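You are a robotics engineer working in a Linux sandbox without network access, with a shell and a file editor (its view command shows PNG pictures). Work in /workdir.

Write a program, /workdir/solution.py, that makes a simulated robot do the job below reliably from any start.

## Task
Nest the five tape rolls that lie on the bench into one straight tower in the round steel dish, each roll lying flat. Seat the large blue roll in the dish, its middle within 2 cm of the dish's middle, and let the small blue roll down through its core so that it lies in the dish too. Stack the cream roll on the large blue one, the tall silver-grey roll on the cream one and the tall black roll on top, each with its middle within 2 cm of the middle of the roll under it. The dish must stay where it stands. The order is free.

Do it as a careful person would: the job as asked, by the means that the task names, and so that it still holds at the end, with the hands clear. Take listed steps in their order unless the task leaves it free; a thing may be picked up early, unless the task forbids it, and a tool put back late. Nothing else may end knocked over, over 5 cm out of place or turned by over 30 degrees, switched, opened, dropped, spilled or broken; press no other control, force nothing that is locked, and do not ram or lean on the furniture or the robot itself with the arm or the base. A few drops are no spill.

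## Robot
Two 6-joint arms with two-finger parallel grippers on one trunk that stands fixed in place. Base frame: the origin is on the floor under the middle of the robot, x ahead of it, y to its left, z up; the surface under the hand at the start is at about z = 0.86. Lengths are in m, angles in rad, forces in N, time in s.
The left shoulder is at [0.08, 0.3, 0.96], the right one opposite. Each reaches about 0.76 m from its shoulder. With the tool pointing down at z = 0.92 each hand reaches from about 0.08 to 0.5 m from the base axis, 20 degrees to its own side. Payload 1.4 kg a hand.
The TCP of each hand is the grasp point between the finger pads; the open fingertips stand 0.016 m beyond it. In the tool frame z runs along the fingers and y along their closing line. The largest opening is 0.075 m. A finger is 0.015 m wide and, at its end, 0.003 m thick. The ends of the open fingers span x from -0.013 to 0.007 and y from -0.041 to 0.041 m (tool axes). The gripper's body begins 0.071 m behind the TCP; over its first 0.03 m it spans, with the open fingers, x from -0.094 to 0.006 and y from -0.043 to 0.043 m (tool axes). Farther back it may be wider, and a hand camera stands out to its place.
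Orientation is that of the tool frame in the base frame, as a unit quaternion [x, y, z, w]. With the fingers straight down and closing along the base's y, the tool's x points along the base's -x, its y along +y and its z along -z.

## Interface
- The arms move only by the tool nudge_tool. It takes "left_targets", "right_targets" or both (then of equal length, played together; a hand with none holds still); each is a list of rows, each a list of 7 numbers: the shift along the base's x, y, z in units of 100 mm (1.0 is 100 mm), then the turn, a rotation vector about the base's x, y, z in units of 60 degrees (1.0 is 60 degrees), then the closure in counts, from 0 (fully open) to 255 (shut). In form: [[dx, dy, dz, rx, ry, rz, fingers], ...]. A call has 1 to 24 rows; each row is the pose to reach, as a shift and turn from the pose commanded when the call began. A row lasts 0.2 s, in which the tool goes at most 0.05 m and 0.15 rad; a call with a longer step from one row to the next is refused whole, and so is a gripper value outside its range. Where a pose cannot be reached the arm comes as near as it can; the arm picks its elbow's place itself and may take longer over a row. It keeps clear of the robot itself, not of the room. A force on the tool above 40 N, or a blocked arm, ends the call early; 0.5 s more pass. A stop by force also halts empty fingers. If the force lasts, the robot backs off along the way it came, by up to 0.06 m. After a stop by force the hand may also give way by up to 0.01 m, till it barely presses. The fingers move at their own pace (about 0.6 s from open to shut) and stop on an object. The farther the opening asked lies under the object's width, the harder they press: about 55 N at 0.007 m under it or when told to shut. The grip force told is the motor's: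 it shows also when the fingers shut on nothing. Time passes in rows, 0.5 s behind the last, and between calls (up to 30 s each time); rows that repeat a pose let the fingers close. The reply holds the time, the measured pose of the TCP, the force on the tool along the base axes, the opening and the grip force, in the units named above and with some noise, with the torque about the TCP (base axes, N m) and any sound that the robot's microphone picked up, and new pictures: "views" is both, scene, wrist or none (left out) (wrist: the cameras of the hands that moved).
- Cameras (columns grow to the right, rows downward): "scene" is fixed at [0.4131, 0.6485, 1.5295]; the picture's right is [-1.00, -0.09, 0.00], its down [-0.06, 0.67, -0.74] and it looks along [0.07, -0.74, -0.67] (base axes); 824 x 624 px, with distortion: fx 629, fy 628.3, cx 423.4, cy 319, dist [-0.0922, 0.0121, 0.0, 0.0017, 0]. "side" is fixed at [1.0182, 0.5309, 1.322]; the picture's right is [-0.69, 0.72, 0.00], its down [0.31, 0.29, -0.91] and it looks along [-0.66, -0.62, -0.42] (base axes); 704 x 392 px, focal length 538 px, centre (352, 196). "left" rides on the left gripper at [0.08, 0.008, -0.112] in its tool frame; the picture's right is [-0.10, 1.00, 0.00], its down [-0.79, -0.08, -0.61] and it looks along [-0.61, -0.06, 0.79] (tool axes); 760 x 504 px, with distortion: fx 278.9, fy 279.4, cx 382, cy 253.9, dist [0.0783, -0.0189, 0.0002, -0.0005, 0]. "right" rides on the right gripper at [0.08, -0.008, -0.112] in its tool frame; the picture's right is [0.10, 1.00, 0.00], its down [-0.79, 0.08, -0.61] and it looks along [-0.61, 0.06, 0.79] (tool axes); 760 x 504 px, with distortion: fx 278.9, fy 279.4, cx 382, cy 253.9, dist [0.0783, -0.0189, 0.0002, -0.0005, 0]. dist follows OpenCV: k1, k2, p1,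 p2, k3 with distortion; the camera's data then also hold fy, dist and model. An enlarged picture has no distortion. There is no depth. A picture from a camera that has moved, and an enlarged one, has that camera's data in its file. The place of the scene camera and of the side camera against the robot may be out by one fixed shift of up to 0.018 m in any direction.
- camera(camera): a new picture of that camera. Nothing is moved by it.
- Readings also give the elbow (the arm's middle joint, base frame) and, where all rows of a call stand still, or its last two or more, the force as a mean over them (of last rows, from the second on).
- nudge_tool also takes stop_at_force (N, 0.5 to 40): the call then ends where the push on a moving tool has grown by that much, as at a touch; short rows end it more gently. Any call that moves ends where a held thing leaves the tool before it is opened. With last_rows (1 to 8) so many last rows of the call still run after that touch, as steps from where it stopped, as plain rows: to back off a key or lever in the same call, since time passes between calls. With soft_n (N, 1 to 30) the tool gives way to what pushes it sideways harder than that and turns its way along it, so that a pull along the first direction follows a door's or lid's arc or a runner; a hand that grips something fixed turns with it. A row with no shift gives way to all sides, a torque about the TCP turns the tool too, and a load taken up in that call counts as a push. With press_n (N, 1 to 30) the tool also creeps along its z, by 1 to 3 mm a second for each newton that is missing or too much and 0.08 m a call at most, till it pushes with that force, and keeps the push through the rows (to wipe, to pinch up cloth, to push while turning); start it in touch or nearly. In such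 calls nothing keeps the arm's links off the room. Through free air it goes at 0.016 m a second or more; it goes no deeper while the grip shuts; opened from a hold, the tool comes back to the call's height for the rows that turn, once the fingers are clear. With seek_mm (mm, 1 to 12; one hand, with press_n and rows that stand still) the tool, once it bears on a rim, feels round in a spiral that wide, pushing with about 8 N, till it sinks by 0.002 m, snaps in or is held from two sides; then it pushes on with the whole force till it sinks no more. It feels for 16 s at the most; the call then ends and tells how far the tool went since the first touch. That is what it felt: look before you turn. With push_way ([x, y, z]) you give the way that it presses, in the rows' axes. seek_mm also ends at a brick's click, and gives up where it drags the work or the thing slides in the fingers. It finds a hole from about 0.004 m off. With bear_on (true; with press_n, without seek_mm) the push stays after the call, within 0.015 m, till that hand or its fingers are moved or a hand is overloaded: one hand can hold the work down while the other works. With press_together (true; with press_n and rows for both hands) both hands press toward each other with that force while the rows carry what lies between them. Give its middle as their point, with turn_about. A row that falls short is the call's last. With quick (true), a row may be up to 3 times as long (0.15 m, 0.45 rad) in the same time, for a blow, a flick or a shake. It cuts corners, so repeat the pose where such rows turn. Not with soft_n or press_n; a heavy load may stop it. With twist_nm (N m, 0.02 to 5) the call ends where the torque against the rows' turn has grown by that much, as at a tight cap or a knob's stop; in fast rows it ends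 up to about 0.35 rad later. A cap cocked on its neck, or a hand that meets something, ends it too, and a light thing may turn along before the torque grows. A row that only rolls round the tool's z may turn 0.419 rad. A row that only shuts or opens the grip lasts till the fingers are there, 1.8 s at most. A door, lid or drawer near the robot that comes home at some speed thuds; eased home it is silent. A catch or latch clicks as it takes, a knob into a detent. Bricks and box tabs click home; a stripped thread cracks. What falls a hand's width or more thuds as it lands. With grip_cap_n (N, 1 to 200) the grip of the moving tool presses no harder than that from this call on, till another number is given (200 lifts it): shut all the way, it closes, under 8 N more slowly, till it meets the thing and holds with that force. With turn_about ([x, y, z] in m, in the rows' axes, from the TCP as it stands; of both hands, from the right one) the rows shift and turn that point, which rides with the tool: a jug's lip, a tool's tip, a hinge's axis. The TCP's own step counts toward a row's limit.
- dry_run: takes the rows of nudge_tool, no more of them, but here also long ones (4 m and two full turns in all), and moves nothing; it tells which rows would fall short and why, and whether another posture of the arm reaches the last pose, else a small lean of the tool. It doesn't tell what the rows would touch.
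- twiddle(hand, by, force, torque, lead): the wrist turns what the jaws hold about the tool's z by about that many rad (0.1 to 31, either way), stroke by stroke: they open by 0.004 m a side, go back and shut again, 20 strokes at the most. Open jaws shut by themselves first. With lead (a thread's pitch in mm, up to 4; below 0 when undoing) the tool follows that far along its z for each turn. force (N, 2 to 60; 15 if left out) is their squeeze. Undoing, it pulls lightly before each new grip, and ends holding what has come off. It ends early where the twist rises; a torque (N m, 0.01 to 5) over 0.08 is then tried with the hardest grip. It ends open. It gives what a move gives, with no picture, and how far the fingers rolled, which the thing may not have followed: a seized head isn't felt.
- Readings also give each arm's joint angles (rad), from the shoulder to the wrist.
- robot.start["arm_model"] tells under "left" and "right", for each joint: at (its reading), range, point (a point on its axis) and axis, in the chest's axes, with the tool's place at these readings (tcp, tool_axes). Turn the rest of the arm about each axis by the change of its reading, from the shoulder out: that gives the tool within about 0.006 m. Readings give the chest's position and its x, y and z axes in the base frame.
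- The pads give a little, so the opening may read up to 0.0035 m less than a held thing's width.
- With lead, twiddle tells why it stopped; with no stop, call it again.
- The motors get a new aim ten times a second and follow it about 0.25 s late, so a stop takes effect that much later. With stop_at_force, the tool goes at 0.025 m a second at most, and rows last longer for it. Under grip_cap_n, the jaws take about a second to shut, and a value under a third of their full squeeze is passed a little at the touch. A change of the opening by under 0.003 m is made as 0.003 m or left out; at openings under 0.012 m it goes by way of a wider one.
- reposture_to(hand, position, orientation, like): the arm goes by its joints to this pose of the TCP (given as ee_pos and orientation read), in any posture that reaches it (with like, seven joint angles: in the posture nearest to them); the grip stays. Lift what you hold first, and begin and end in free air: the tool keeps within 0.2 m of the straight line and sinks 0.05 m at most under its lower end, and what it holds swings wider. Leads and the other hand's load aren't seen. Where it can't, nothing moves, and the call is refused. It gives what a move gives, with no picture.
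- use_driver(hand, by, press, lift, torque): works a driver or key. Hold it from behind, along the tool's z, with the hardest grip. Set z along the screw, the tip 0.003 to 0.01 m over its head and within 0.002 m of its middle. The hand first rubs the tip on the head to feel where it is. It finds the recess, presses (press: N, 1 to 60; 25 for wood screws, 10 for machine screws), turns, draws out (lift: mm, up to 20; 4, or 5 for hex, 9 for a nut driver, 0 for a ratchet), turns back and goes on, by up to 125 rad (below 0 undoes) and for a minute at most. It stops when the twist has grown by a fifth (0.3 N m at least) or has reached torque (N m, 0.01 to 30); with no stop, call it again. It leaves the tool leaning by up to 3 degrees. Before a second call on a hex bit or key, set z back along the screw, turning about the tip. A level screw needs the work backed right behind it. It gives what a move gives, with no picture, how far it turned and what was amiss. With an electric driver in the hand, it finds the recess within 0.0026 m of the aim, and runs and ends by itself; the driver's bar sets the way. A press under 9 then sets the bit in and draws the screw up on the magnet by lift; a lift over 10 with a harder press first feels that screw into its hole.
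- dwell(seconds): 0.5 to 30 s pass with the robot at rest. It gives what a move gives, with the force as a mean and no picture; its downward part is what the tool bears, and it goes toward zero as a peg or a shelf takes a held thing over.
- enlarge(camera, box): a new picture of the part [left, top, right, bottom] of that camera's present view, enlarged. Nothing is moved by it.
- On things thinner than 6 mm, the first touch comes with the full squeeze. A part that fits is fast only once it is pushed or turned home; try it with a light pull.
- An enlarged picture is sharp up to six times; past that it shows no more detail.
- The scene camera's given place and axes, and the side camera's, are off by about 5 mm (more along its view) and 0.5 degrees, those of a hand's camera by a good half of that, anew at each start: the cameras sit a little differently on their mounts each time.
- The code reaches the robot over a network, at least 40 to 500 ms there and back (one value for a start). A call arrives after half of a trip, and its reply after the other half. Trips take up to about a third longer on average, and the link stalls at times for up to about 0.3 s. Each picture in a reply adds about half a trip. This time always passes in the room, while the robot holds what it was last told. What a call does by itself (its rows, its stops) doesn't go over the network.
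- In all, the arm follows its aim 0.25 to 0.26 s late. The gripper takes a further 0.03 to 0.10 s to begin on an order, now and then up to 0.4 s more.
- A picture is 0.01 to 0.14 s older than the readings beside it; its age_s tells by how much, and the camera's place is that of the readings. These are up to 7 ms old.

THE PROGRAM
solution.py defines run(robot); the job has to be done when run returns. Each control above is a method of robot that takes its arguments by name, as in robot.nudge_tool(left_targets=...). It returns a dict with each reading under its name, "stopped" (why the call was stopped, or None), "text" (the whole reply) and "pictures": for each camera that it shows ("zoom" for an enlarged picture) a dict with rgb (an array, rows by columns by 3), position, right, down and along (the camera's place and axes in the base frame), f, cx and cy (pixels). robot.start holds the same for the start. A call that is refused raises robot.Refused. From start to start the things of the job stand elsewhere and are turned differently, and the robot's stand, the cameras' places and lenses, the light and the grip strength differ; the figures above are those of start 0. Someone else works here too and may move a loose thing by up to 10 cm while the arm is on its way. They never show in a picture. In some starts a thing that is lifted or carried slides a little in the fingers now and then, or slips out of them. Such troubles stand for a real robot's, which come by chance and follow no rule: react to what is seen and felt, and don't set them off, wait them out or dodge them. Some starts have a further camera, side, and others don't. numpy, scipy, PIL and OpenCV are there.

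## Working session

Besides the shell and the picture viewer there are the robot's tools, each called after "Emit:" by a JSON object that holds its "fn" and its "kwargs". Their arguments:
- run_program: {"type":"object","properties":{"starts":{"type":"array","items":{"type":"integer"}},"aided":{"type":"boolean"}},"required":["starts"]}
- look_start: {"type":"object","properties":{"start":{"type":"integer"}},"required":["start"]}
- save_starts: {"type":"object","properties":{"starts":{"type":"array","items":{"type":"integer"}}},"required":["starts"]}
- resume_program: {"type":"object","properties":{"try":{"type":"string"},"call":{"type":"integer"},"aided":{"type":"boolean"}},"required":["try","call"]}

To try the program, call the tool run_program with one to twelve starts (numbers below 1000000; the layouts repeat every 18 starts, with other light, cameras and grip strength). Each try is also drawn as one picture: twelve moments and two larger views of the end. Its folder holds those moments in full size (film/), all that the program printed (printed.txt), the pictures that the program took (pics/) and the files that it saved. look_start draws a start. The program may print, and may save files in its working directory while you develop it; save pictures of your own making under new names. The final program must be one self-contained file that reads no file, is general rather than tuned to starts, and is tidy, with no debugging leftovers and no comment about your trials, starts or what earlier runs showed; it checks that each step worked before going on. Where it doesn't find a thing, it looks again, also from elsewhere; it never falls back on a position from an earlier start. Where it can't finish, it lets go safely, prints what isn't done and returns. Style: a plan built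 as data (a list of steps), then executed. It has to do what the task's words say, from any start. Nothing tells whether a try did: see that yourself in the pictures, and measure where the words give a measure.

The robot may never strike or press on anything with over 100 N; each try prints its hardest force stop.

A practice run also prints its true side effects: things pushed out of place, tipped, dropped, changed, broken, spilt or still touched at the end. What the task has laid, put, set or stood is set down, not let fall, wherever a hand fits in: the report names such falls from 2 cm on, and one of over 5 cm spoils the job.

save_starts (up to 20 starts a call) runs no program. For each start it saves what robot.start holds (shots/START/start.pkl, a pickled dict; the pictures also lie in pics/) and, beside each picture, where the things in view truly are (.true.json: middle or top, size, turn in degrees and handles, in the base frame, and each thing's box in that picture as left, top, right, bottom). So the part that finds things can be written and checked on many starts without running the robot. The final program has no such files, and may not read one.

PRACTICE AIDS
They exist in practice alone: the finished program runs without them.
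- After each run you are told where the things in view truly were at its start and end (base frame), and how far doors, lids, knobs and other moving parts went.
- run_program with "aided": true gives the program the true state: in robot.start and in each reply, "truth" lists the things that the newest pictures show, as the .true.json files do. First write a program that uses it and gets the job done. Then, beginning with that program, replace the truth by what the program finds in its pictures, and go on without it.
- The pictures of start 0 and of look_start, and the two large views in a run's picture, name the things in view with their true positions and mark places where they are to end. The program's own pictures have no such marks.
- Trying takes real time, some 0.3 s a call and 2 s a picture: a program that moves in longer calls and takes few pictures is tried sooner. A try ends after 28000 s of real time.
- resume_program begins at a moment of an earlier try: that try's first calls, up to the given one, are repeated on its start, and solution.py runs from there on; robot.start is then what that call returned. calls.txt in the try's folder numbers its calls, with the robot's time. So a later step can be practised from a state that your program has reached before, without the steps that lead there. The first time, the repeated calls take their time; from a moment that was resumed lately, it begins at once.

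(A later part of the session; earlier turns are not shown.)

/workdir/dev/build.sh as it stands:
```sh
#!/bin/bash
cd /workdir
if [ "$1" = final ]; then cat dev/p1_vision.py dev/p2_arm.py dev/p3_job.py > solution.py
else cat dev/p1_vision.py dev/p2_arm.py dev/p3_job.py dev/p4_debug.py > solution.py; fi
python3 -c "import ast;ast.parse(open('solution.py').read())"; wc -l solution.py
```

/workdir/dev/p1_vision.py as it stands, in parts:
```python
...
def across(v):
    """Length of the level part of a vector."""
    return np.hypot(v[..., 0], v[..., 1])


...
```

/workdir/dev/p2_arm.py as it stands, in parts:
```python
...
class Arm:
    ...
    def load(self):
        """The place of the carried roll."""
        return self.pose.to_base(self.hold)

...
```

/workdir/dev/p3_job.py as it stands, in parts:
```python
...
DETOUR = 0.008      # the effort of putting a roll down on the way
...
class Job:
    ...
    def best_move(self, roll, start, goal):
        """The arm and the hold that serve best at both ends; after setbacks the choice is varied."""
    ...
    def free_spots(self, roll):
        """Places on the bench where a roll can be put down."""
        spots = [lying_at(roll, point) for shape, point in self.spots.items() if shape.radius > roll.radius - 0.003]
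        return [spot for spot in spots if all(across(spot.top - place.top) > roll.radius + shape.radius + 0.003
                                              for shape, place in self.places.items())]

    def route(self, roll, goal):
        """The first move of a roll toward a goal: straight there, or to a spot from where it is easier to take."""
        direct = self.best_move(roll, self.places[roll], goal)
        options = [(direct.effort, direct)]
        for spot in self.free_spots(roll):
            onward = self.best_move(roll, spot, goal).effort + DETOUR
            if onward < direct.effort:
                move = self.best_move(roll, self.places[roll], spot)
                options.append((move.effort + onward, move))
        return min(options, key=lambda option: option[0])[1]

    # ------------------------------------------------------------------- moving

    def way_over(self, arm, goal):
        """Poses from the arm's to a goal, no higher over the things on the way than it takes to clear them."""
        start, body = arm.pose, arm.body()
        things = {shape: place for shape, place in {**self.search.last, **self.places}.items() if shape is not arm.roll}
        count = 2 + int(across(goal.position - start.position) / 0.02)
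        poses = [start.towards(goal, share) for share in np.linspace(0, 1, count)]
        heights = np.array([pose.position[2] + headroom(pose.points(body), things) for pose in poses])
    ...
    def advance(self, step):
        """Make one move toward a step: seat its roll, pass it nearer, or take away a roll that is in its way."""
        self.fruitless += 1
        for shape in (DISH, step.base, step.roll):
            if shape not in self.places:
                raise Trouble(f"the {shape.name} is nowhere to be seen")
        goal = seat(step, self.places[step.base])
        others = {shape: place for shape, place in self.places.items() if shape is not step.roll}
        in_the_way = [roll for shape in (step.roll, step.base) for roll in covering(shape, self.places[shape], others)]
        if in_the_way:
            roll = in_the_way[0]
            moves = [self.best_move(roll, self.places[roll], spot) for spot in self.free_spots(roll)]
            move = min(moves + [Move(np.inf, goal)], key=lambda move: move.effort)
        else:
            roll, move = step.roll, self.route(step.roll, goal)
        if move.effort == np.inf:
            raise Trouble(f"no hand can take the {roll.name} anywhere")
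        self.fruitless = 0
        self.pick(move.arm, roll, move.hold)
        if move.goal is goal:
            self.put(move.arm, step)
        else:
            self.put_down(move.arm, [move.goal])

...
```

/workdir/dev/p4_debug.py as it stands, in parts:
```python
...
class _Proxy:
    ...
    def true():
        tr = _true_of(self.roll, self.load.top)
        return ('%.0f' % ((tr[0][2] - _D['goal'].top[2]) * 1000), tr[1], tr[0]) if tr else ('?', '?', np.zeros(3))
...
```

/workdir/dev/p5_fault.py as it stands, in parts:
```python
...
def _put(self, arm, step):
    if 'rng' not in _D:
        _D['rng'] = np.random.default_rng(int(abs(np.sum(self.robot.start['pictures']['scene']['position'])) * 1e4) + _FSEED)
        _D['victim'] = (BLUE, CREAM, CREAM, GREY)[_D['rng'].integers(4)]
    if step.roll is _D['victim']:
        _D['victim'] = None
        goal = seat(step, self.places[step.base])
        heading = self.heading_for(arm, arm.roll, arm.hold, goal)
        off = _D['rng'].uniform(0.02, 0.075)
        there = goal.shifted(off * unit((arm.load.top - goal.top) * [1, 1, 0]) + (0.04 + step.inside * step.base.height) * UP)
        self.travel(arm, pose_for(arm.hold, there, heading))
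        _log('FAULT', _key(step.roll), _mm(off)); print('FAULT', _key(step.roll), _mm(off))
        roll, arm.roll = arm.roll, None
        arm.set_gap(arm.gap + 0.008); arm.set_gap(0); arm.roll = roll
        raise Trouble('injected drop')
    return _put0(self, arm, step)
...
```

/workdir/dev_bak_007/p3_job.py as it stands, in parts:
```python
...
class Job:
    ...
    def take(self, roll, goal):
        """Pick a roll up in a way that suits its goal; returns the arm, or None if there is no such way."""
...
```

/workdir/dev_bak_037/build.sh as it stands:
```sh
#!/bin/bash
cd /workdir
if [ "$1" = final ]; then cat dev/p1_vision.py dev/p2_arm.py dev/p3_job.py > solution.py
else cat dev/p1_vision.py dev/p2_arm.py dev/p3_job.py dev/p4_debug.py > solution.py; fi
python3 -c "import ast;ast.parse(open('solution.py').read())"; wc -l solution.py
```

```bash
cd /workdir && sed -n '150,400p' runs/038_start39/log.txt | grep -v "  move" | cut -c1-200
```

```text
86   fit#68 small e0.85 c0.9 m3.5 OK d [-0 0 0] ax [0.5 1.4] err [-17 -4 -1] T[545 86 950] t1 hold [-3 -21 7] [44.3  0.5]
86   fit#69 large* e0.89 c1.0 m4.7 OK d [-0 3 2] ax [ 0.2 -0.2] err [-19 -5 1] T[545 92 898] t0
87   fit#70 small e0.81 c0.9 m3.1 OK d [-0 -1 -0] ax [0.2 0.5] err [-17 -7 -3] T[544 88 940] t0 hold [-3 -22 7] [44.5  0.6]
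87   fit#71 large* e0.88 c1.0 m3.9 OK d [1 -0 0] ax [-0.  -0.1] err [-19 -8 -0] T[545 92 898] t0
88   fit#72 small e0.84 c0.8 m3.2 OK d [-1 -1 0] ax [ 0.6 -0.1] err [-18 -7 -2] T[544 89 928] t1 hold [-2 -21 6] [44.8  0.2]
88   fit#73 large* e0.89 c0.9 m3.3 OK d [-0 0 0] ax [ 0. -0.] err [-19 -8 -0] T[545 92 898] t0
89   fit#74 small e0.84 c0.8 m3.3 OK d [1 1 -0] ax [-0.1 -0.6] err [-18 -7 -2] T[546 90 918] t1 hold [-3 -22 7] [44.6  0.2]
92 RELEASE right 
94 TRUE drop3>1 t1>2 n1 slid3
99 CAME_ALONG right  small
99   fit#75 small e0.63 c1.0 m1.9 NO d [-15 4 -8] ax [7.3 1.9] err [-32 -7 20] T[547 91 892] t0
99    -> stays
99 CLEAR_HANDS
102 SURVEY
104   fit#76 dish* e0.93 c0.6 m2.0 OK d [-6 5 -7] ax [-0.  0.] err [-24 -5 -7] T[542 90 902] t0
105   fit#77 silve e0.95 c1.0 m8.5 OK d [0 -0 0] ax [ 0.  -0.1] err [-20 -8 0] T[660 330 908] t0
106   fit#78 black e0.96 c1.0 m9.3 OK d [-2 -0 -3] ax [ 0.3 -0.1] err [-17 -9 -3] T[592 -315 908] t0
107   fit#79 large* e0.97 c1.0 m6.9 OK d [-2 -1 6] ax [ 0.2 -0.3] err [-16 -11 5] T[540 94 898] t0
108   fit#80 small* e0.93 c0.9 m5.3 OK d [5 -6 9] ax [ 0.1 -0.1] err [-13 -14 9] T[547 91 892] t0
109   fit#81 cream e0.92 c1.0 m7.6 OK d [1 -1 1] ax [ 0.3 -0.2] err [-20 -9 1] T[502 315 884] t0
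109    -> {'dish': '[523 81 902]', 'silve': '[639 322 908]', 'black': '[577 -324 908]', 'large': '[520 86 898]', 'small': '[527 82 892]', 'cream': '[481 306 885]'}
109 ROUTE cream 
109    -> left pitch 35 hold [-3 46 3] effort [9] to [520 86 923]
109 PICK left cream 
109 TAKE_BEARINGS left
111   fit#82 dish* e0.84 c0.9 m1.7 OK d [20 21 -21] ax [ 2.8 -2.5] err [1 12 -21] T[542 90 902] t0
111    -> bias [24 18 -15] twist [ 1.  -3.6 -0.4]
114   fit#83 cream e0.85 c1.0 m7.0 OK d [0 -2 2] ax [ 0.5 -0.7] err [-21 -11 2] T[502 315 884] t0
115   fit#84 cream e0.85 c1.0 m6.8 OK d [0 0 -0] ax [-0.  -0.1] err [-20 -11 0] T[502 315 884] t0
116   fit#85 cream e0.81 c1.0 m5.7 OK d [-0 -0 0] ax [-0. -0.] err [-20 -12 1] T[502 315 884] t0
117   fit#86 cream e0.81 c1.0 m5.0 OK d [-0 -1 -0] ax [-0. -0.] err [-21 -13 0] T[502 315 884] t0
119   fit#87 cream e0.83 c0.9 m5.0 OK d [2 6 1] ax [ 2.4 -0.3] err [-21 -14 1] T[497 322 908] t3 hold [-4 51 3] [35.   0.1]
119 PUT left cream
122   fit#88 cream e0.85 c0.8 m5.0 OK d [0 -0 -0] ax [-1.   0.3] err [-18 -12 1] T[567 153 974] t1 hold [-4 50 3] [35.  0.]
122   fit#89 large* e0.91 c1.0 m5.9 OK d [0 -4 2] ax [0.2 0.8] err [-19 -12 2] T[540 94 898] t0
122 LET_DOWN left  -0.4392 
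123   fit#90 cream e0.86 c0.9 m5.1 OK d [-0 -0 0] ax [0.1 0.1] err [-19 -7 -0] T[540 89 969] t1 hold [-4 50 3] [35.   0.1]
124   fit#91 cream e0.85 c0.9 m5.0 OK d [0 0 -0] ax [-0.1  0.2] err [-19 -7 -0] T[541 89 960] t1 hold [-4 50 3] [34.9  0.1]
125   fit#92 cream e0.86 c0.9 m5.1 OK d [-0 0 -0] ax [0.2 0.1] err [-19 -6 -1] T[540 89 946] t1 hold [-4 50 3] [35.   0.2]
126   fit#93 cream e0.88 c0.9 m5.4 OK d [0 -0 -0] ax [-0.2 -0.2] err [-19 -7 -0] T[541 91 934] t0 hold [-4 50 3] [35.1  0.2]
127   fit#94 cream e0.86 c0.9 m5.1 OK d [0 -0 0] ax [-0.5 -0.1] err [-19 -7 -1] T[542 90 924] t0 hold [-4 50 3] [34.9  0.1]
127 RELEASE left 
129 TRUE drop1>1 t0>1 n1 slid3
132 CAME_ALONG left  cream
132   fit#95 cream e0.00 c0.0 m-0.0 NO d [0 0 0] ax [-0.6 -0.3] err [-20 -6 33] T[545 89 924] t0
132    -> stays
132 CLEAR_HANDS
134 SURVEY
136   fit#96 dish* e0.93 c0.5 m1.3 OK d [0 -0 -1] ax [-0. -0.] err [-18 -9 -1] T[542 90 902] t0
137   fit#97 cream e0.93 c1.0 m8.0 OK d [2 -4 4] ax [-0.2 -0.1] err [-17 -11 4] T[545 89 924] t0
138   fit#98 black e0.96 c1.0 m9.3 OK d [-2 -0 -3] ax [ 0.3 -0.1] err [-17 -9 -3] T[592 -315 908] t0
139   fit#99 silve e0.95 c1.0 m8.5 OK d [0 -0 0] ax [ 0.  -0.1] err [-21 -8 0] T[660 330 908] t0
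139    -> {'dish': '[523 81 902]', 'cream': '[525 81 923]', 'small': '[527 82 892]', 'large': '[520 86 898]', 'black': '[577 -324 908]', 'silve': '[639 322 908]'}
139 ROUTE silve 
139    -> left pitch 45 hold [-5 -46 -5] effort [4] to [525 81 971]
139 PICK left silve 
142   fit#100 silve e0.92 c1.0 m7.4 OK d [1 -2 -4] ax [ 0.3 -1.2] err [-20 -10 -4] T[660 330 908] t0
143   fit#101 silve e0.88 c1.0 m7.0 OK d [1 -2 1] ax [-0.1 -0.1] err [-19 -13 1] T[660 330 908] t0
144   fit#102 silve e0.90 c0.9 m6.7 OK d [-0 -1 -0] ax [ 0.  -0.1] err [-19 -15 -0] T[660 330 908] t0
145   fit#103 silve e0.88 c0.9 m6.5 OK d [-0 0 -0] ax [-0.  0.] err [-19 -14 -0] T[660 330 908] t0
146   fit#104 silve e0.88 c0.9 m6.6 OK d [-0 0 0] ax [-0.   0.1] err [-19 -14 0] T[660 330 908] t0
147   fit#105 silve e0.82 c1.0 m3.3 OK d [-1 1 -0] ax [-0.2 -0. ] err [-20 -13 -0] T[660 330 908] t0
148   fit#106 silve e0.83 c1.0 m3.2 OK d [-0 2 0] ax [-0.   0.1] err [-20 -12 0] T[660 330 908] t0
150   fit#107 silve e0.88 c1.0 m3.4 OK d [-1 3 0] ax [3.7 0.4] err [-18 -11 2] T[647 332 921] t4 hold [-7 -40 -7] [44.4  0.1]
152 FAULT silve [53]
154 TROUBLE injected drop
154 CLEAR_HANDS
156 SURVEY
158   fit#108 dish* e0.80 c0.5 m0.9 OK d [-5 5 -7] ax [-0. -0.] err [-24 -5 -7] T[542 90 902] t0
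159   fit#109 cream e0.84 c0.9 m6.0 OK d [2 -5 4] ax [-0.1  0.1] err [-17 -10 3] T[544 86 924] t0
159   fit#110 cream e0.84 c0.9 m6.0 OK d [0 -0 0] ax [-0.1  0.1] err [-16 -11 4] T[544 86 924] t0
160   fit#111 silve e0.00 c0.0 m-0.0 NO d [0 0 0] ax [0. 0.] err [7 -37 -34] T[542 176 942] t46
161   fit#112 black e0.96 c1.0 m9.3 OK d [-2 -0 -3] ax [ 0.3 -0.1] err [-17 -9 -3] T[592 -315 908] t0
161   fit#113 silve e0.84 c1.0 m5.2 OK d [-26 44 -13] ax [-0.4 40.7] err [-18 7 -7] T[542 176 942] t46
162   fit#114 silve e0.88 c1.0 m5.8 OK d [0 -1 1] ax [-1.  41.2] err [-18 6 -5] T[542 176 942] t46
162    -> {'dish': '[523 81 902]', 'cream': '[525 78 923]', 'small': '[527 82 892]', 'large': '[520 86 898]', 'black': '[577 -324 908]', 'silve': '[524 182 937]'}
162 ROUTE silve 
162    -> left pitch 35 hold [-5 46 -4] effort [2] to [525 78 971]
162 PICK left silve 
165   fit#115 silve e0.85 c1.0 m6.8 OK d [-0 -10 -8] ax [-0.9 42.9] err [-19 -3 -13] T[542 176 942] t46
166   fit#116 silve e0.83 c0.9 m6.1 OK d [0 0 -1] ax [-0.9 42.8] err [-18 -3 -6] T[542 176 942] t46
167   fit#117 silve e0.80 c0.8 m5.2 OK d [2 -0 -0] ax [-0.4 43. ] err [-17 -2 -5] T[543 175 941] t46
168   fit#118 silve e0.81 c0.8 m5.2 OK d [1 -1 -1] ax [ 0. 43.] err [-17 -2 -5] T[544 174 941] t46
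169   fit#119 silve e0.79 c0.7 m3.2 OK d [9 1 -0] ax [ 3.9 40.7] err [-15 -2 -4] T[552 174 940] t43
170   fit#120 silve e0.80 c0.7 m3.5 OK d [-1 0 2] ax [ 3.9 40.4] err [-17 -1 -2] T[552 174 940] t43
171   fit#121 silve e0.80 c0.6 m3.5 OK d [0 -0 0] ax [ 3.8 40.6] err [-16 -2 -3] T[552 174 940] t43
173   fit#122 silve e0.82 c0.6 m3.8 OK d [2 5 -1] ax [ 5.7 37.7] err [-17 -2 -1] T[548 183 952] t40 hold [-10 51 -8] [35. -3.]
173 PUT left silve
176   fit#123 silve e0.82 c0.9 m4.7 OK d [-0 -1 -1] ax [0.3 0.8] err [-18 -9 9] T[565 141 1013] t1 hold [-10 50 -7] [34.8 -3. ]
176   fit#124 cream e0.84 c0.8 m4.5 OK d [-2 -12 11] ax [1.  0.9] err [-20 -10 11] T[543 76 924] t0
176 LET_DOWN left  -0.7063 
177   fit#125 silve e0.86 c0.8 m4.9 OK d [-0 0 -0] ax [-0.3 -0.1] err [-18 1 -2] T[544 81 1012] t1 hold [-9 50 -7] [34.9 -2.9]
178   fit#126 silve e0.84 c0.8 m4.7 OK d [-0 -0 0] ax [ 0.3 -0.2] err [-18 2 -2] T[542 78 999] t1 hold [-9 50 -7] [34.8 -3. ]
179   fit#127 silve e0.85 c0.8 m4.7 OK d [-0 -0 -0] ax [ 0.6 -0.3] err [-17 1 -1] T[541 77 983] t1 hold [-9 50 -7] [34.8 -3. ]
180   fit#128 silve e0.82 c0.8 m4.3 OK d [-0 0 0] ax [-0.9  0.6] err [-19 2 -2] T[544 75 973] t1 hold [-10 50 -7] [34.8 -2.9]
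180 RELEASE left 
182 TRUE drop2>3 t1>2 n1 slid1
185 CAME_ALONG left  silve
185   fit#129 silve e0.59 c1.0 m1.2 NO d [0 2 1] ax [ 4.1 -1.9] err [-14 1 41] T[544 76 972] t0
185    -> stays
185 CLEAR_HANDS
187 SURVEY
189   fit#130 dish* e0.89 c0.6 m1.2 OK d [-5 4 -6] ax [0. 0.] err [-24 -5 -6] T[542 90 902] t0
190   fit#131 silve e0.95 c1.0 m8.3 OK d [-1 -9 -0] ax [ 0.1 -0.2] err [-20 -8 -1] T[544 76 972] t0
191   fit#132 black e0.96 c1.0 m9.3 OK d [-2 -0 -3] ax [ 0.3 -0.1] err [-17 -9 -3] T[592 -315 908] t0
191    -> {'dish': '[523 81 902]', 'silve': '[524 68 971]', 'small': '[527 82 892]', 'cream': '[525 78 923]', 'large': '[520 86 898]', 'black': '[577 -324 908]'}
191 ROUTE black 
191    -> right pitch 55 hold [-3 -46 -0] effort [12] to [524 68 1019]
191 PICK right black 
194   fit#133 black e0.93 c1.0 m6.9 OK d [-2 -6 -6] ax [1.3 1.3] err [-17 -15 -6] T[592 -315 908] t0
195   fit#134 black e0.90 c1.0 m6.6 OK d [0 -2 0] ax [0.1 0. ] err [-16 -15 0] T[592 -315 908] t0
196   fit#135 black e0.89 c1.0 m6.4 OK d [-1 -2 0] ax [-0.  0.] err [-16 -17 0] T[592 -315 908] t0
197   fit#136 black e0.89 c1.0 m6.5 OK d [0 0 -0] ax [ 0.2 -0. ] err [-16 -17 -0] T[592 -315 908] t0
198   fit#137 black e0.88 c1.0 m3.0 OK d [-0 -0 0] ax [-0.2  0. ] err [-16 -17 0] T[592 -315 908] t0
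200   fit#138 black e0.77 c1.0 m2.1 OK d [-0 0 0] ax [4.8 0.3] err [-13 -16 1] T[579 -316 913] t5 hold [-3 -45 -1] [54.8 -0.2]
200 PUT right black
203   fit#139 black e0.88 c1.0 m2.9 OK d [-0 1 -0] ax [ 1.2 -2.2] err [-16 -11 6] T[570 24 1064] t3 hold [-3 -44 0] [54.6 -0.3]
203   fit#140 silve e0.88 c0.7 m3.5 OK d [1 -1 6] ax [-0.7 -0.7] err [-19 -10 5] T[544 76 972] t0
203 LET_DOWN right  0.9372 
204   fit#141 black e0.87 c1.0 m2.8 OK d [0 -0 1] ax [-0.6  0. ] err [-19 -8 0] T[544 81 1064] t1 hold [-4 -44 -0] [54.6 -0.3]
205   fit#142 black e0.82 c1.0 m2.5 OK d [-0 -0 -0] ax [1.1 1.1] err [-18 -7 1] T[543 80 1035] t2 hold [-3 -44 -1] [54.6 -0.2]
206   fit#143 black e0.88 c1.0 m2.9 OK d [0 0 -0] ax [0.1 0.1] err [-19 -7 1] T[542 79 1022] t1 hold [-3 -44 -0] [54.5 -0.4]
207   fit#144 black e0.80 c1.0 m2.3 OK d [0 -0 -0] ax [-0.4 -0.3] err [-18 -8 2] T[543 81 1020] t0 hold [-3 -44 -0] [54.6 -0.2]
208   fit#145 black e0.86 c1.0 m2.8 OK d [0 0 -0] ax [-0.8 -0.7] err [-18 -9 1] T[543 81 1021] t1 hold [-3 -44 -0] [54.6 -0.3]
208 RELEASE right 
210 TRUE drop2>3 t1>2 n1 slid1
213 CAME_ALONG right  black
213   fit#146 black e0.60 c1.0 m1.1 NO d [-1 -2 -7] ax [-0.6 -0.7] err [-20 -10 49] T[545 82 1020] t0
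213    -> stays
213 CLEAR_HANDS
216 SURVEY
218   fit#147 dish* e0.92 c0.6 m1.2 OK d [-4 3 -4] ax [0.  0.1] err [-23 -6 -4] T[542 90 902] t0
219   fit#148 black e0.96 c1.0 m8.4 OK d [-1 1 -2] ax [ 0.4 -0.3] err [-21 -8 -3] T[545 82 1020] t0
219    -> {'dish': '[523 81 902]', 'black': '[526 73 1019]', 'small': '[527 82 892]', 'cream': '[525 78 923]', 'silve': '[524 68 971]', 'large': '[520 86 898]'}
```

```bash
cd /workdir && cat runs/036_start88/printed.txt | head -20; python3 dev/dig.py '036_start88' | cut -c1-2500; grep -n -- "-> {" runs/036_start88/log.txt | cut -c1-220 | head -20; diff dev_bak_035/p3_job.py dev/p3_job.py
```

```text
Setback: the large blue roll is nowhere to be seen.
Setback: the large blue roll is nowhere to be seen.
Setback: the large blue roll is nowhere to be seen.
Not done: the large blue roll isn't seated in the dish.
Not done: the small blue roll isn't seated in the large blue roll.
Not done: the cream roll isn't seated on the large blue roll.
Not done: the silver-grey roll isn't seated on the cream roll.
Not done: the black roll isn't seated on the silver-grey roll.
036_start88 | 16 large r30 OK#22(surv dish* e0.79 c0.7 m0.9) NO#26(surv cream e0.64 c0.6 m1.0) NO#28(surv cream e0.56 c1.0 m0.3) NO#29(surv cream e0.53 c1.0 m0.2) OK#30(surv cream e0.69 c1.0 m1.1) NO#31(surv cream e0.66 c1.0 m1.0) OK#32(surv dish* e0.91 c0.7 m0.7) | 59 small l30 NO#53(surv dish* e0.69 c0.7 m0.6) NO#54(surv dish* e0.68 c0.7 m0.5) NO#55(surv dish* e0.68 c0.7 m0.6) NO#58(surv large e0.45 c0.5 m0.0) NO#59(surv small e0.00 c0.0 m-0.0) NO#61(surv large e0.63 c1.0 m0.7) NO#62(surv large e0.64 c1.0 m0.9) NO#63(surv small e0.66 c1.0 m1.0) NO#64(surv small e0.62 c1.0 m0.7) OK#65(surv large e0.71 c1.0 m1.0) OK#66(surv large e0.68 c1.0 m0.9) NO#67(surv small e0.63 c1.0 m0.8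) NO#68(surv small e0.56 c1.0 m0.6) OK#69(surv dish* e0.91 c0.7 m0.9) | 106 cream l30 NO#88(surv dish* e0.51 c0.8 m0.1) NO#89(surv dish* e0.66 c1.0 m0.6) NO#90(surv dish* e0.00 c0.0 m-0.0) NO#91(surv cream e0.55 c0.7 m0.7) NO#94(surv large e0.00 c0.0 m-0.0) NO#95(surv small e0.00 c0.0 m-0.0) OK#96(surv cream e0.68 c1.0 m1.1) NO#97(surv cream e0.62 c1.0 m0.9) NO#98(surv large e0.67 c1.0 m1.0) NO#99(surv large e0.62 c1.0 m0.9) NO#100(surv small e0.64 c1.0 m1.0) NO#101(surv small e0.62 c1.0 m0.9) NO#102(surv cream e0.60 c0.7 m1.0) NO#103(surv cream e0.57 c0.6 m0.8) NO#104(surv large e0.65 c1.0 m1.0) NO#105(surv large e0.61 c1.0 m0.8) NO#106(surv small e0.65 c1.0 m1.1) NO#107(surv small e0.60 c1.0 m0.8) NO#108(surv dish* e0.85 c0.8 m0.3) NO#109(surv dish* e0.81 c1.0 m0.6) NO#110(surv dish* e0.75 c0.7 m0.6) NO#112(surv large e0.63 c0.3 m0.9) NO#113(surv small e0.58 c0.1 m0.6) OK#116(surv large e0.83 c0.1 m0.9) NO#117(surv small e0.62 c0.0 m0.7) OK#118(surv large e0.83 c0.1 m0.9) NO#119(surv small e0.63 c0.1 m0.4) NO#121(surv large* e0.54 c0.6 m0.7) NO#122(surv small* e0.65 c0.5 m1.7) OK#123(surv large e0.92 c0.1 m2.0) NO#124(surv small e0.59 c1.0 m1.0) NO#125(surv small e0.62 c1.0 m1.2) OK#126(surv large e0.92 c0.1 m2.0) NO#127(surv small e0.55 c1.0 m0.8) NO#128(surv small e0.60 c1.0 m1.1) NO#129(surv dish* e0.86 c0.8 m0.4) NO#130(surv large* e0.54 c0.3 m0.5) NO#131(surv small* e0.64 c1.0 m1.7) OK#132(surv large e0.73 c0.0 m1.3) OK#135(surv small e0.68 c1.0 m2.9) OK#136(surv large e0.71 c0.0 m1.3) NO#141(surv large* e0.00 c0.0 m-0.0) NO#142(surv small* e0.55 c0.5 m0.8) OK#143(surv large e0.91 c0.0 m2.7) NO#144(surv small e0.61 c1.0 m0.9) NO#145(surv small e0.61 c1.0 m0.9) NO#146(surv large e0.58 c0.0 m0.8) NO#147(surv small e0.67 c1.0 m1.3) OK#148(surv small* e0.90 c1.0 m1.1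) NO#150(surv
15:16    -> {'large': '[385 -240 885]', 'small': '[464 -75 879]', 'silve': '[460 394 908]', 'black': '[547 -245 908]', 'cream': '[393 227 885]', 'dish': '[405 68 902]'}
86:59    -> {'dish': '[394 76 902]', 'silve': '[460 394 908]', 'black': '[547 -245 908]', 'large': '[396 73 898]', 'small': '[464 -75 879]', 'cream': '[382 238 885]'}
169:106    -> {'black': '[547 -245 908]', 'silve': '[460 394 908]', 'cream': '[382 232 885]', 'dish': '[394 76 902]', 'large': '[392 71 898]', 'small': '[397 76 892]'}
577:303    -> {'silve': '[460 394 908]', 'black': '[547 -245 908]', 'cream': '[463 -53 885]', 'dish': '[394 76 902]'}
899:459    -> {'dish': '[394 76 902]', 'silve': '[460 394 908]', 'black': '[547 -245 908]', 'cream': '[461 -56 885]'}
1256:630    -> {'silve': '[460 394 908]', 'black': '[547 -245 908]', 'cream': '[460 -55 885]', 'dish': '[394 76 902]'}
1505:766    -> {'dish': '[394 76 902]', 'silve': '[460 394 908]', 'black': '[547 -245 908]', 'cream': '[460 -54 885]', 'small': '[418 -2 890]'}
78,80c78,80
<     def search_fixed(self):
<         """Look for what is missing with the fixed cameras; the first survey also learns their height."""
<         for camera in ("scene", "side"):
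---
>     def search_fixed(self, cameras):
>         """Look for what is missing with fixed cameras; the first survey also learns their height."""
>         for camera in cameras:
92,94c92,95
<         on_bench = cache(lambda: assign(view, self.missing, self.found))
<         any(self.find_dish(view, camera, guess) for guess in self.dish_guesses(view, on_bench))
<         for roll in self.lost_rolls():
---
>         on_bench = cache(lambda: assign(view, self.missing, {**self.contents(), **self.found}))
>         shows_dish = any(self.find_dish(view, camera, guess) for guess in self.dish_guesses(view, on_bench))
>         skip = () if shows_dish else self.contents()        # the tower can only be measured against the dish
>         for roll in self.lost_rolls(skip):
96c97
<         for roll in self.lost_rolls():
---
>         for roll in self.lost_rolls(skip):
99,100c100,101
<             for roll in self.lost_rolls():
<                 if roll in self.last:
---
>             for roll in self.lost_rolls(skip):
>                 if shows_dish and roll in self.last:
107,108c108,109
<         yield self.last.get(DISH)
<         if len(self.contents()) > 1:
---
>         yield self.found.get(DISH, self.last.get(DISH))
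>         if len(self.contents()) > 1 and DISH not in self.found:
112c113
<     def lost_rolls(self):
---
>     def lost_rolls(self, skip):
114c115
<         rolls = [shape for shape in self.missing if shape is not DISH]
---
>         rolls = [shape for shape in self.missing if shape is not DISH and shape not in skip]
134,140c135,143
<         if fit.sure:
<             seen = Place(view.at_height(fit.place.top, guess.top[2]), UP)
<             unmoved = last and across(seen.top - last.top) < (0.006 if camera == "scene" else 0.03)
<             dish = self.found.setdefault(DISH, last if unmoved else seen)
<             view.origin = view.origin + (dish.top - seen.top) * (camera != "scene")
<             self.last.update({shape: place.shifted(dish.top - last.top) for shape, place in contents.items()})
<         return fit.sure
---
>         seen = Place(view.at_height(fit.place.top, guess.top[2]), UP)
>         moved = across(seen.top - last.top) if last else 0
>         if not fit.sure or (moved > 0.03 and fit.merit < 1):
>             return False
>         dish = self.found.setdefault(DISH, last if last and moved < (0.006 if camera == "scene" else 0.03) else seen)
>         if camera != "scene" or across(dish.top - seen.top) > 0.006:
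>             view.origin = view.origin + dish.top - seen.top
>         self.last.update({shape: place.shifted(dish.top - last.top) for shape, place in contents.items()})
>         return True
219a223
>         cameras = ("scene", "side")[:3 - self.setbacks % 4]     # if setbacks go on, one of them may be misleading
221c225
<         self.search.search_fixed()
---
>         self.search.search_fixed(cameras)
228c232
<             self.search.search_fixed()
---
>             self.search.search_fixed(cameras)
312c316
<                     strain = 0.5 * max(0.03 - reach, 0) + 0.004 * turn ** 2
---
>                     strain = 0.5 * max(0.03 - reach, 0) + max(0.015 - reach, 0) + 0.004 * turn ** 2
388c392,394
<         for height in (roll.pinch + 0.016, 0.0):
---
>         short = 0.004 * pointing(heading, 0).apply([1, 0, 0])       # the slanting tips enter nearest the far wall
>         for height in (roll.pinch + 0.02, roll.pinch + 0.007, 0.0):
>             offset = height * UP + short * (height > 0)
390c396
<                 view = arm.move(pose_for(hold, self.places[roll], heading).shifted(height * UP))
---
>                 view = arm.move(pose_for(hold, self.places[roll], heading).shifted(offset))
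392,393c398,399
<                 miss = arm.pose.position - pose_for(hold, self.places[roll], heading).position
<                 aside, amiss = across(miss), abs(miss[2] - height + 0.0025)     # a little too deep does no harm
---
>                 miss = arm.pose.position - offset - pose_for(hold, self.places[roll], heading).position
>                 aside, amiss = across(miss), abs(miss[2] + 0.0025)      # a little too deep does no harm
529c535
<             if self.fruitless > 2 or self.setbacks > 9:
---
>             if self.fruitless > 3 or self.setbacks > 11:
```

```bash
cd /workdir && python3 - <<'E'
p='dev/p3_job.py'; s=open(p).read()
old=s[s.index('    def route(self, roll, goal):'):s.index('    # ------------------------------------------------------------------- moving')]
new='''    def route(self, step, goal):
        """The first move of a roll toward its seat: straight there, or to a spot from where it is easier to take."""
        roll, start = step.roll, self.places[step.roll]
        direct = self.best_move(roll, start, goal)
        effort = direct.effort
        if not step.inside and across(start.top - goal.top) < 2.15 * roll.radius:
            effort += 1     # it lies on or against its base, which has to be surveyed once the roll is off it
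        options = [(effort, direct)]
        for spot in self.free_spots(roll):
            onward = self.best_move(roll, spot, goal).effort + DETOUR
            if onward < effort:
                move = self.best_move(roll, start, spot)
                options.append((move.effort + onward, move))
        return min(options, key=lambda option: option[0])[1]

'''
s=s.replace(old,new).replace('self.route(step.roll, goal)','self.route(step, goal)')
open(p,'w').write(s)
E
grep -n "route" dev/*.py | cut -c1-200; cat dev/t_plan.py | head -50
```

```text
dev/dig.py:1:"""digest of a run's log: routes, weak fits, release heights, forces"""
dev/p3_job.py:336:    def route(self, step, goal):
dev/p3_job.py:502:            roll, move = step.roll, self.route(step, goal)
dev/p4_debug.py:68:        if name == 'route' and r.arm: _log('   ->', r.arm.name, 'pitch %.0f' % np.degrees(np.arccos(-r.hold.axis[2])), 'hold', _mm(r.hold.top), 'effort', _mm(r.effort), 'to', _mm(r.
dev/p4_debug.py:75:for _n in ('survey', 'take_bearings', 'route', 'pick', 'put', 'let_down', 'release', 'park', 'sight_load', 'clear_hands', 'put_down', 'came_along'):
dev/t_plan.py:12:            m=j.route(st.roll,goal)
exec(open('dev/p1_vision.py').read()+open('dev/p2_arm.py').read()+open('dev/p3_job.py').read())
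import pickle,json,time,types
order=[BLUE,DISH,SMALL,CREAM,GREY,BLACK]
for s in range(18):
    d=pickle.load(open(f'shots/{s}/start.pkl','rb')); T=json.load(open(f'shots/{s}/pics/000_scene.true.json'))['things']
    j=Job(types.SimpleNamespace(start=d)); j.places={sh:lying_at(sh,np.array(t['centre'])) for sh,t in zip(order,T)}
    j.spots={sh:p.top for sh,p in j.places.items() if sh is not DISH}
    line='%2d'%s; t0=time.time()
    for st in PLAN:
        goal=seat(st,j.places[st.base]); line+=' |'
        for k in range(3):
            m=j.route(st.roll,goal)
            line+=' %s%2.0f%s e%2.0f'%(m.arm.name[0],np.degrees(np.arccos(-m.hold.axis[2])),'-+'[int(m.hold.top[1]>0)],m.effort*1e3)
            j.places[st.roll]=m.goal
            if m.goal is goal: break
    print(line,'%.1f'%(time.time()-t0))
```

```bash
cd /workdir && sed -i 's/j.route(st.roll,goal)/j.route(st,goal)/' dev/t_plan.py && python3 dev/t_plan.py && python3 - <<'E'
import json,glob,numpy as np
m=[]
for f in glob.glob('/workdir/shots/*/pics/000_scene.true.json'):
    T=json.load(open(f))['things']
    d=[t for t in T if t['name']=='screw dish'][0]
    r=[np.hypot(*(np.array(t['centre'])-d['centre'])[:2]) for t in T if t['name'] in('masking tape','duct tape')]
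    m.append(round(min(r),3))
print(sorted(m))
E
```

```text
 0 | r40+ e16 | r45+ e22 | l30- e12 | l30- e 1 | r50+ e 7 3.6
 1 | l30- e14 | l50+ e23 | l30+ e12 | l30- e 1 | r30- e 0 l30- e 1 6.3
 2 | l35+ e16 | r45+ e22 | l30- e12 | l35- e 2 | r50+ e 7 4.1
 3 | r45+ e18 | r45- e22 | l30- e12 | l40- e 3 | r55- e14 4.8
 4 | r30+ e14 | r30+ e21 | l30- e12 | l30- e 0 | r35- e 2 4.8
 5 | r35+ e15 | r45- e22 | l35+ e13 | l40- e 2 | r45- e 6 4.0
 6 | l35- e16 | l30+ e21 | l30+ e12 | l30- e 1 | r30- e 0 l40- e 2 6.6
 7 | r30- e14 | r30- e21 | l30- e12 | l35- e 2 | r45- e 3 4.7
 8 | r30- e14 | r35+ e22 | l30- e12 | l35- e 2 | r40- e 3 4.4
 9 | r30+ e14 | r30- e21 | l30+ e12 | l30- e 0 | r45- e 3 4.1
10 | l45+ e18 | r50- e23 | l30+ e12 | l30- e 0 | r45- e 4 l45- e 5 5.5
11 | r30- e14 | r45+ e22 | l40- e14 | l45- e 3 | r40- e 3 4.0
12 | r30- e14 | r35- e22 | l30+ e12 | l30- e 0 | r35- e 2 4.2
13 | r30- e14 | r30+ e21 | l30+ e12 | l30- e 0 | r35- e 2 5.3
14 | r45- e21 | r50- e23 | l30- e12 | l40- e 3 | r55- e22 5.6
15 | r30+ e14 | r50+ e23 | l30+ e12 | l30- e 0 | r50- e 6 5.4
16 | r30- e14 | r30+ e21 | l30+ e12 | l30- e 0 | r35- e 2 4.5
17 | r30+ e14 | r45- e22 | l30- e12 | l30- e 1 | r40- e 2 4.2
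[np.float64(0.159), np.float64(0.159), np.float64(0.159), np.float64(0.16), np.float64(0.16), np.float64(0.162), np.float64(0.169), np.float64(0.169), np.float64(0.17), np.float64(0.17), np.float64(0.173), np.float64(0.173), np.float64(0.177), np.float64(0.177), np.float64(0.182), np.float64(0.182), np.float64(0.191), np.float64(0.191), np.float64(0.191), np.float64(0.191), np.float64(0.192), np.float64(0.192), np.float64(0.192), np.float64(0.192), np.float64(0.197), np.float64(0.197), np.float64(0.206), np.float64(0.206), np.float64(0.208), np.float64(0.208), np.float64(0.214), np.float64(0.214), np.float64(0.22), np.float64(0.22), np.float64(0.229), np.float64(0.229), np.float64(0.229)]
```

```bash
cd /workdir && sed 's/(BLUE, CREAM, CREAM, GREY)/(GREY, CREAM, BLACK, GREY)/' dev/p5_fault.py > dev/p5b_fault.py && dev/build.sh && cat dev/p5b_fault.py >> solution.py && echo "ROUNDS = 14" >> solution.py && python3 -c "import ast;ast.parse(open('solution.py').read())"
cat > dev/ends.py <<'E'
"""true end offsets from a run folder's last truth (debug logs) - see also pasted replies"""
import sys,glob,os
for d in sorted(glob.glob('/workdir/runs/'+sys.argv[1])): print(d, os.listdir(d))
E
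python3 dev/ends.py '038_start39'; cat summ.py
```

```text
1320 solution.py
/workdir/runs/038_start39 ['log.txt', 'film', 'calls.txt', 'solution.py', 'printed.txt', 'pics', 'fits', 'film.png']
import pickle, json, numpy as np, cv2
ims=[]
for s in range(18):
    d=pickle.load(open(f'shots/{s}/start.pkl','rb'))
    t=json.load(open(f'shots/{s}/pics/000_scene.true.json'))
    print('==',s, list(d['pictures']), d['left_ee_pos'], d['right_ee_pos'], d['chest position'], 'cam',d['pictures']['scene']['position'], d['pictures']['scene']['along'], d['pictures']['scene']['f'], d['pictures']['scene']['rgb'].shape)
    for th in t['things']:
        if 'size' not in th: print('   ?',th)
        elif max(th['size'])>0.05: print('   ',th['name'],th['centre'],th['size'],th['foot_top_z'])
    ims.append(cv2.resize(d['pictures']['scene']['rgb'][:,:,::-1],(618,468),interpolation=cv2.INTER_AREA))
for k in range(2):
    cv2.imwrite(f'm{k}.png',np.vstack([np.hstack(ims[k*9+i*3:k*9+i*3+3]) for i in range(3)]))
```

Emit:
{"fn": "run_program", "kwargs": {"starts": [39,22,26,30], "aided": true}}

```text
start 39: the program ran to its end; ended at 1417 s after 480 calls; force stops 0; side effects: chest duct tape tipped; picture: runs/039_start39/film.png
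truly, at the start (base frame, m): masking tape middle [0.511, -0.157, 0.872], turned 46.0 degrees; screw dish middle [0.542, 0.09, 0.881], turned -135.0 degrees; insulating tape middle [0.666, -0.198, 0.869], turned -105.0 degrees; masking tape middle [0.502, 0.315, 0.872], turned -18.0 degrees; duct tape middle [0.66, 0.33, 0.884], turned -90.0 degrees; duct tape middle [0.592, -0.315, 0.884], turned 8.0 degrees; sponge middle [0.76, 0.38, 0.876]; drive pulley middle [0.75, 0.185, 0.867], turned -90.0 degrees; felt oil applicator middle [0.53, -0.66, 0.886], turned -90.0 degrees; wire basket middle [0.585, 0.64, 0.897], turned -90.0 degrees; drip tray middle [0.585, 0.64, 0.868], turned -90.0 degrees; brass gear middle [0.78, 0.24, 0.866], turned -90.0 degrees; stripped tape transport middle [0.765, 0.1, 0.868], turned -87.0 degrees; 3 x 10 mm flange screw middle [0.785, -0.123, 0.863], turned 41.0 degrees; 3 x 8 mm tapping screw middle [0.767, -0.084, 0.862], turned 15.0 degrees; push rivet middle [0.774, -0.094, 0.863], turned -37.0 degrees
truly, at the end (base frame, m): masking tape middle [0.542, 0.095, 0.886], turned 64.0 degrees; screw dish middle [0.542, 0.09, 0.881], turned -135.0 degrees; insulating tape middle [0.549, 0.094, 0.883], turned -75.0 degrees; masking tape middle [0.543, 0.088, 0.911], turned -44.0 degrees; duct tape middle [0.575, 0.205, 0.918], turned 139.0 degrees; duct tape middle [0.592, -0.315, 0.884], turned 8.0 degrees
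truly, parts that move: input selector turns from -55 (shut) to 55 (open) degrees: -55 at the start, -55 to -55 on the way, -55 at the end; bath start key slides from 0 (shut) to 2 (open) mm: -0 at the start, -0 to -0 on the way, -0 at the end; volume knob turns from -135 (shut) to 135 (open) degrees: -135 at the start, -135 to -135 on the way, -135 at the end; joint cross turns from -40 (shut) to 40 (open) degrees: -30.9 at the start, -30.9 to -30.9 on the way, -30.9 at the end; bath lid turns from 0 (shut) to 100 (open) degrees: -0 at the start, -0 to -0 on the way, -0 at the end; bath timer turns from -45 (shut) to 45 (open) degrees: 0 at the start, 0 to 0 on the way, 0 at the end
BLIND black
Setback: the large blue roll isn't where it was.
FAULT silve [53]
Setback: injected drop.
Setback: the silver-grey roll is nowhere to be seen.
Setback: the silver-grey roll is nowhere to be seen.
Setback: the silver-grey roll is nowhere to be seen.
Setback: the silver-grey roll is nowhere to be seen.
Not done: the silver-grey roll isn't seated on the cream roll.
Not done: the black roll isn't seated on the silver-grey roll.

start 22: the program ran to its end; ended at 1161 s after 480 calls; force stops 0; side effects: duct tape tipped; duct tape was dropped, not set down; picture: runs/039_start22/film.png
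truly, at the start (base frame, m): masking tape middle [0.36, -0.114, 0.872], turned 160.0 degrees; screw dish middle [0.44, 0.05, 0.881], turned -90.0 degrees; insulating tape middle [0.553, -0.097, 0.869], turned -160.0 degrees; masking tape middle [0.415, 0.254, 0.872], turned -17.0 degrees; duct tape middle [0.457, 0.416, 0.884], turned 171.0 degrees; duct tape middle [0.568, -0.252, 0.884], turned -127.0 degrees; sponge middle [0.61, 0.38, 0.876]; drive pulley middle [0.6, 0.185, 0.867], turned -90.0 degrees; brass gear middle [0.63, 0.24, 0.866], turned -90.0 degrees; nylon pinion middle [0.66, 0.175, 0.866], turned -90.0 degrees; stripped tape transport middle [0.615, 0.1, 0.868], turned -87.0 degrees; 3 x 10 mm flange screw middle [0.635, -0.123, 0.863], turned 41.0 degrees; 3 x 8 mm tapping screw middle [0.644, -0.13, 0.862], turned -37.0 degrees; push rivet middle [0.624, -0.094, 0.863], turned -37.0 degrees; 2.5 x 4 mm tapping screw middle [0.631, -0.099, 0.863], turned -90.0 degrees; 2.5 x 4 mm tapping screw middle [0.624, -0.09, 0.863], turned -90.0 degrees
truly, at the end (base frame, m): masking tape middle [0.435, 0.054, 0.886], turned 176.0 degrees; screw dish middle [0.439, 0.05, 0.881], turned -91.0 degrees; insulating tape middle [0.438, 0.052, 0.883], turned -153.0 degrees; masking tape middle [0.443, 0.05, 0.911], turned -19.0 degrees; duct tape middle [0.441, 0.048, 0.948], turned 118.0 degrees; duct tape middle [0.48, -0.069, 0.918], turned -169.0 degrees; sponge middle [0.61, 0.38, 0.876]; wire basket middle [0.435, 0.64, 0.897], turned -90.0 degrees; drive pulley middle [0.6, 0.185, 0.867], turned -90.0 degrees; drip tray middle [0.435, 0.64, 0.868], turned -90.0 degrees; felt oil applicator middle [0.38, -0.66, 0.886], turned -90.0 degrees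; brass gear middle [0.63, 0.24, 0.866], turned -90.0 degrees; 3 x 10 mm flange screw middle [0.635, -0.123, 0.863], turned 41.0 degrees; push rivet middle [0.624, -0.094, 0.863], turned -37.0 degrees; thin panel nut middle [0.639, -0.098, 0.861], turned -72.0 degrees; bath start key middle [0.598, 0.565, 0.901], slid to -0.0 (shut 0.0, open 0.002)
truly, parts that move: input selector turns from -55 (shut) to 55 (open) degrees: -55 at the start, -55 to -55 on the way, -55 at the end; bath start key slides from 0 (shut) to 2 (open) mm: -0 at the start, -0 to -0 on the way, -0 at the end; bath timer turns from -45 (shut) to 45 (open) degrees: 0 at the start, 0 to 0 on the way, 0 at the end; bath lid turns from 0 (shut) to 100 (open) degrees: -0 at the start, -0 to -0 on the way, -0 at the end; volume knob turns from -135 (shut) to 135 (open) degrees: -135 at the start, -135 to -135 on the way, -135 at the end; test key slides from 0 (shut) to 2 (open) mm: -0 at the start, -0 to -0 on the way, -0 at the end
BLIND silve
Setback: the cream roll isn't where it was.
FAULT black [68]
Setback: injected drop.
Setback: the black roll is nowhere to be seen.
Setback: the black roll is nowhere to be seen.
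Setback: the black roll is nowhere to be seen.
Setback: the black roll is nowhere to be seen.
Not done: the black roll isn't seated on the silver-grey roll.

start 26: the program ran to its end; ended at 399 s after 194 calls; force stops 0; side effects: chest duct tape tipped; picture: runs/039_start26/film.png
truly, at the start (base frame, m): masking tape middle [0.455, -0.183, 0.872], turned -180.0 degrees; screw dish middle [0.513, -0.001, 0.881], turned -47.0 degrees; insulating tape middle [0.623, -0.195, 0.869], turned -124.0 degrees; masking tape middle [0.468, 0.207, 0.872], turned -175.0 degrees; duct tape middle [0.503, 0.357, 0.884], turned 23.0 degrees; duct tape middle [0.642, -0.431, 0.884], turned 85.0 degrees; sponge middle [0.71, 0.33, 0.876]; wire basket middle [0.535, 0.59, 0.897], turned -90.0 degrees; drip tray middle [0.535, 0.59, 0.868], turned -90.0 degrees; drive pulley middle [0.7, 0.135, 0.867], turned -90.0 degrees; brass gear middle [0.73, 0.19, 0.866], turned -90.0 degrees; 3 x 10 mm flange screw middle [0.735, -0.173, 0.863], turned 41.0 degrees; 3 x 8 mm tapping screw middle [0.717, -0.134, 0.862], turned 15.0 degrees; push rivet middle [0.724, -0.144, 0.863], turned -37.0 degrees; 3 x 8 mm tapping screw middle [0.702, -0.105, 0.862], turned -12.0 degrees; 3 x 8 mm flange screw middle [0.724, -0.132, 0.863], turned 158.0 degrees
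truly, at the end (base frame, m): masking tape middle [0.51, 0.005, 0.886], turned -165.0 degrees; screw dish middle [0.513, -0.001, 0.881], turned -47.0 degrees; insulating tape middle [0.515, 0.002, 0.883], turned -113.0 degrees; masking tape middle [0.515, 0.0, 0.911], turned 163.0 degrees; duct tape middle [0.513, -0.002, 0.948], turned -24.0 degrees; duct tape middle [0.51, -0.005, 0.996], turned 135.0 degrees; wire basket middle [0.535, 0.59, 0.897], turned -90.0 degrees; drip tray middle [0.535, 0.59, 0.868], turned -90.0 degrees
truly, parts that move: bath start key slides from 0 (shut) to 2 (open) mm: -0 at the start, -0 to -0 on the way, -0 at the end; bath timer turns from -45 (shut) to 45 (open) degrees: 0 at the start, 0 to 0 on the way, 0 at the end; bath lid turns from 0 (shut) to 100 (open) degrees: -0 at the start, -0 to -0 on the way, -0 at the end; input selector turns from -55 (shut) to 55 (open) degrees: -55 at the start, -55 to -55 on the way, -55 at the end; test key slides from 0 (shut) to 2 (open) mm: -0 at the start, -0 to -0 on the way, -0 at the end; outer nylon roller turns from 0 (shut) to 360 (open) degrees: 0 at the start, 0 to 0 on the way, 0 at the end
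BLIND cream
FAULT silve [45]
Setback: injected drop.
The tower stands in the dish.

start 30: the program ran to its end; ended at 1242 s after 470 calls; force stops 0; side effects: chest duct tape tipped; chest duct tape on the floor; chest duct tape was dropped, not set down; picture: runs/039_start30/film.png
truly, at the start (base frame, m): masking tape middle [0.471, -0.117, 0.872], turned -9.0 degrees; screw dish middle [0.422, 0.072, 0.881], turned -99.0 degrees; insulating tape middle [0.62, -0.166, 0.869], turned 57.0 degrees; masking tape middle [0.419, 0.242, 0.872], turned -78.0 degrees; duct tape middle [0.508, 0.453, 0.884], turned 146.0 degrees; duct tape middle [0.581, -0.288, 0.884], turned -84.0 degrees; sponge middle [0.66, 0.38, 0.876]; drive pulley middle [0.65, 0.185, 0.867], turned -90.0 degrees; brass gear middle [0.68, 0.24, 0.866], turned -90.0 degrees; stripped tape transport middle [0.665, 0.1, 0.868], turned -87.0 degrees; nylon pinion middle [0.71, 0.175, 0.866], turned -90.0 degrees; 3 x 10 mm flange screw middle [0.685, -0.123, 0.863], turned 41.0 degrees; 3 x 8 mm tapping screw middle [0.694, -0.13, 0.862], turned -37.0 degrees; push rivet middle [0.674, -0.094, 0.863], turned -37.0 degrees; 3 x 8 mm tapping screw middle [0.667, -0.084, 0.862], turned 15.0 degrees; 2.5 x 4 mm tapping screw middle [0.674, -0.09, 0.863], turned -90.0 degrees
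truly, at the end (base frame, m): masking tape middle [0.417, 0.075, 0.886], turned 5.0 degrees; screw dish middle [0.422, 0.072, 0.881], turned -99.0 degrees; insulating tape middle [0.424, 0.075, 0.883], turned 64.0 degrees; masking tape middle [0.417, 0.073, 0.911], turned -72.0 degrees; duct tape middle [-0.429, 0.499, 0.024], turned 154.0 degrees; duct tape middle [0.581, -0.288, 0.884], turned -84.0 degrees; felt oil applicator middle [0.43, -0.66, 0.886], turned -90.0 degrees; drive pulley middle [0.65, 0.185, 0.867], turned -90.0 degrees; sponge middle [0.66, 0.38, 0.876]; wire basket middle [0.485, 0.64, 0.897], turned -90.0 degrees; drip tray middle [0.485, 0.64, 0.868], turned -90.0 degrees; brass gear middle [0.68, 0.24, 0.866], turned -90.0 degrees
truly, parts that move: input selector turns from -55 (shut) to 55 (open) degrees: -55 at the start, -55 to -55 on the way, -55 at the end; bath start key slides from 0 (shut) to 2 (open) mm: -0 at the start, -0 to -0 on the way, -0 at the end; bath lid turns from 0 (shut) to 100 (open) degrees: -0 at the start, -0 to -0 on the way, -0 at the end; volume knob turns from -135 (shut) to 135 (open) degrees: -135 at the start, -135 to -135 on the way, -135 at the end; bath timer turns from -45 (shut) to 45 (open) degrees: 0 at the start, 0 to 0 on the way, 0 at the end; joint yoke turns from -40 (shut) to 40 (open) degrees: 2.2 at the start, 2.2 to 2.2 on the way, 2.2 at the end
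BLIND black
FAULT silve [48]
Setback: injected drop.
Setback: the silver-grey roll is nowhere to be seen.
Setback: the silver-grey roll is nowhere to be seen.
Setback: the silver-grey roll is nowhere to be seen.
Setback: the silver-grey roll is nowhere to be seen.
Not done: the silver-grey roll isn't seated on the cream roll.
Not done: the black roll isn't seated on the silver-grey roll.
```

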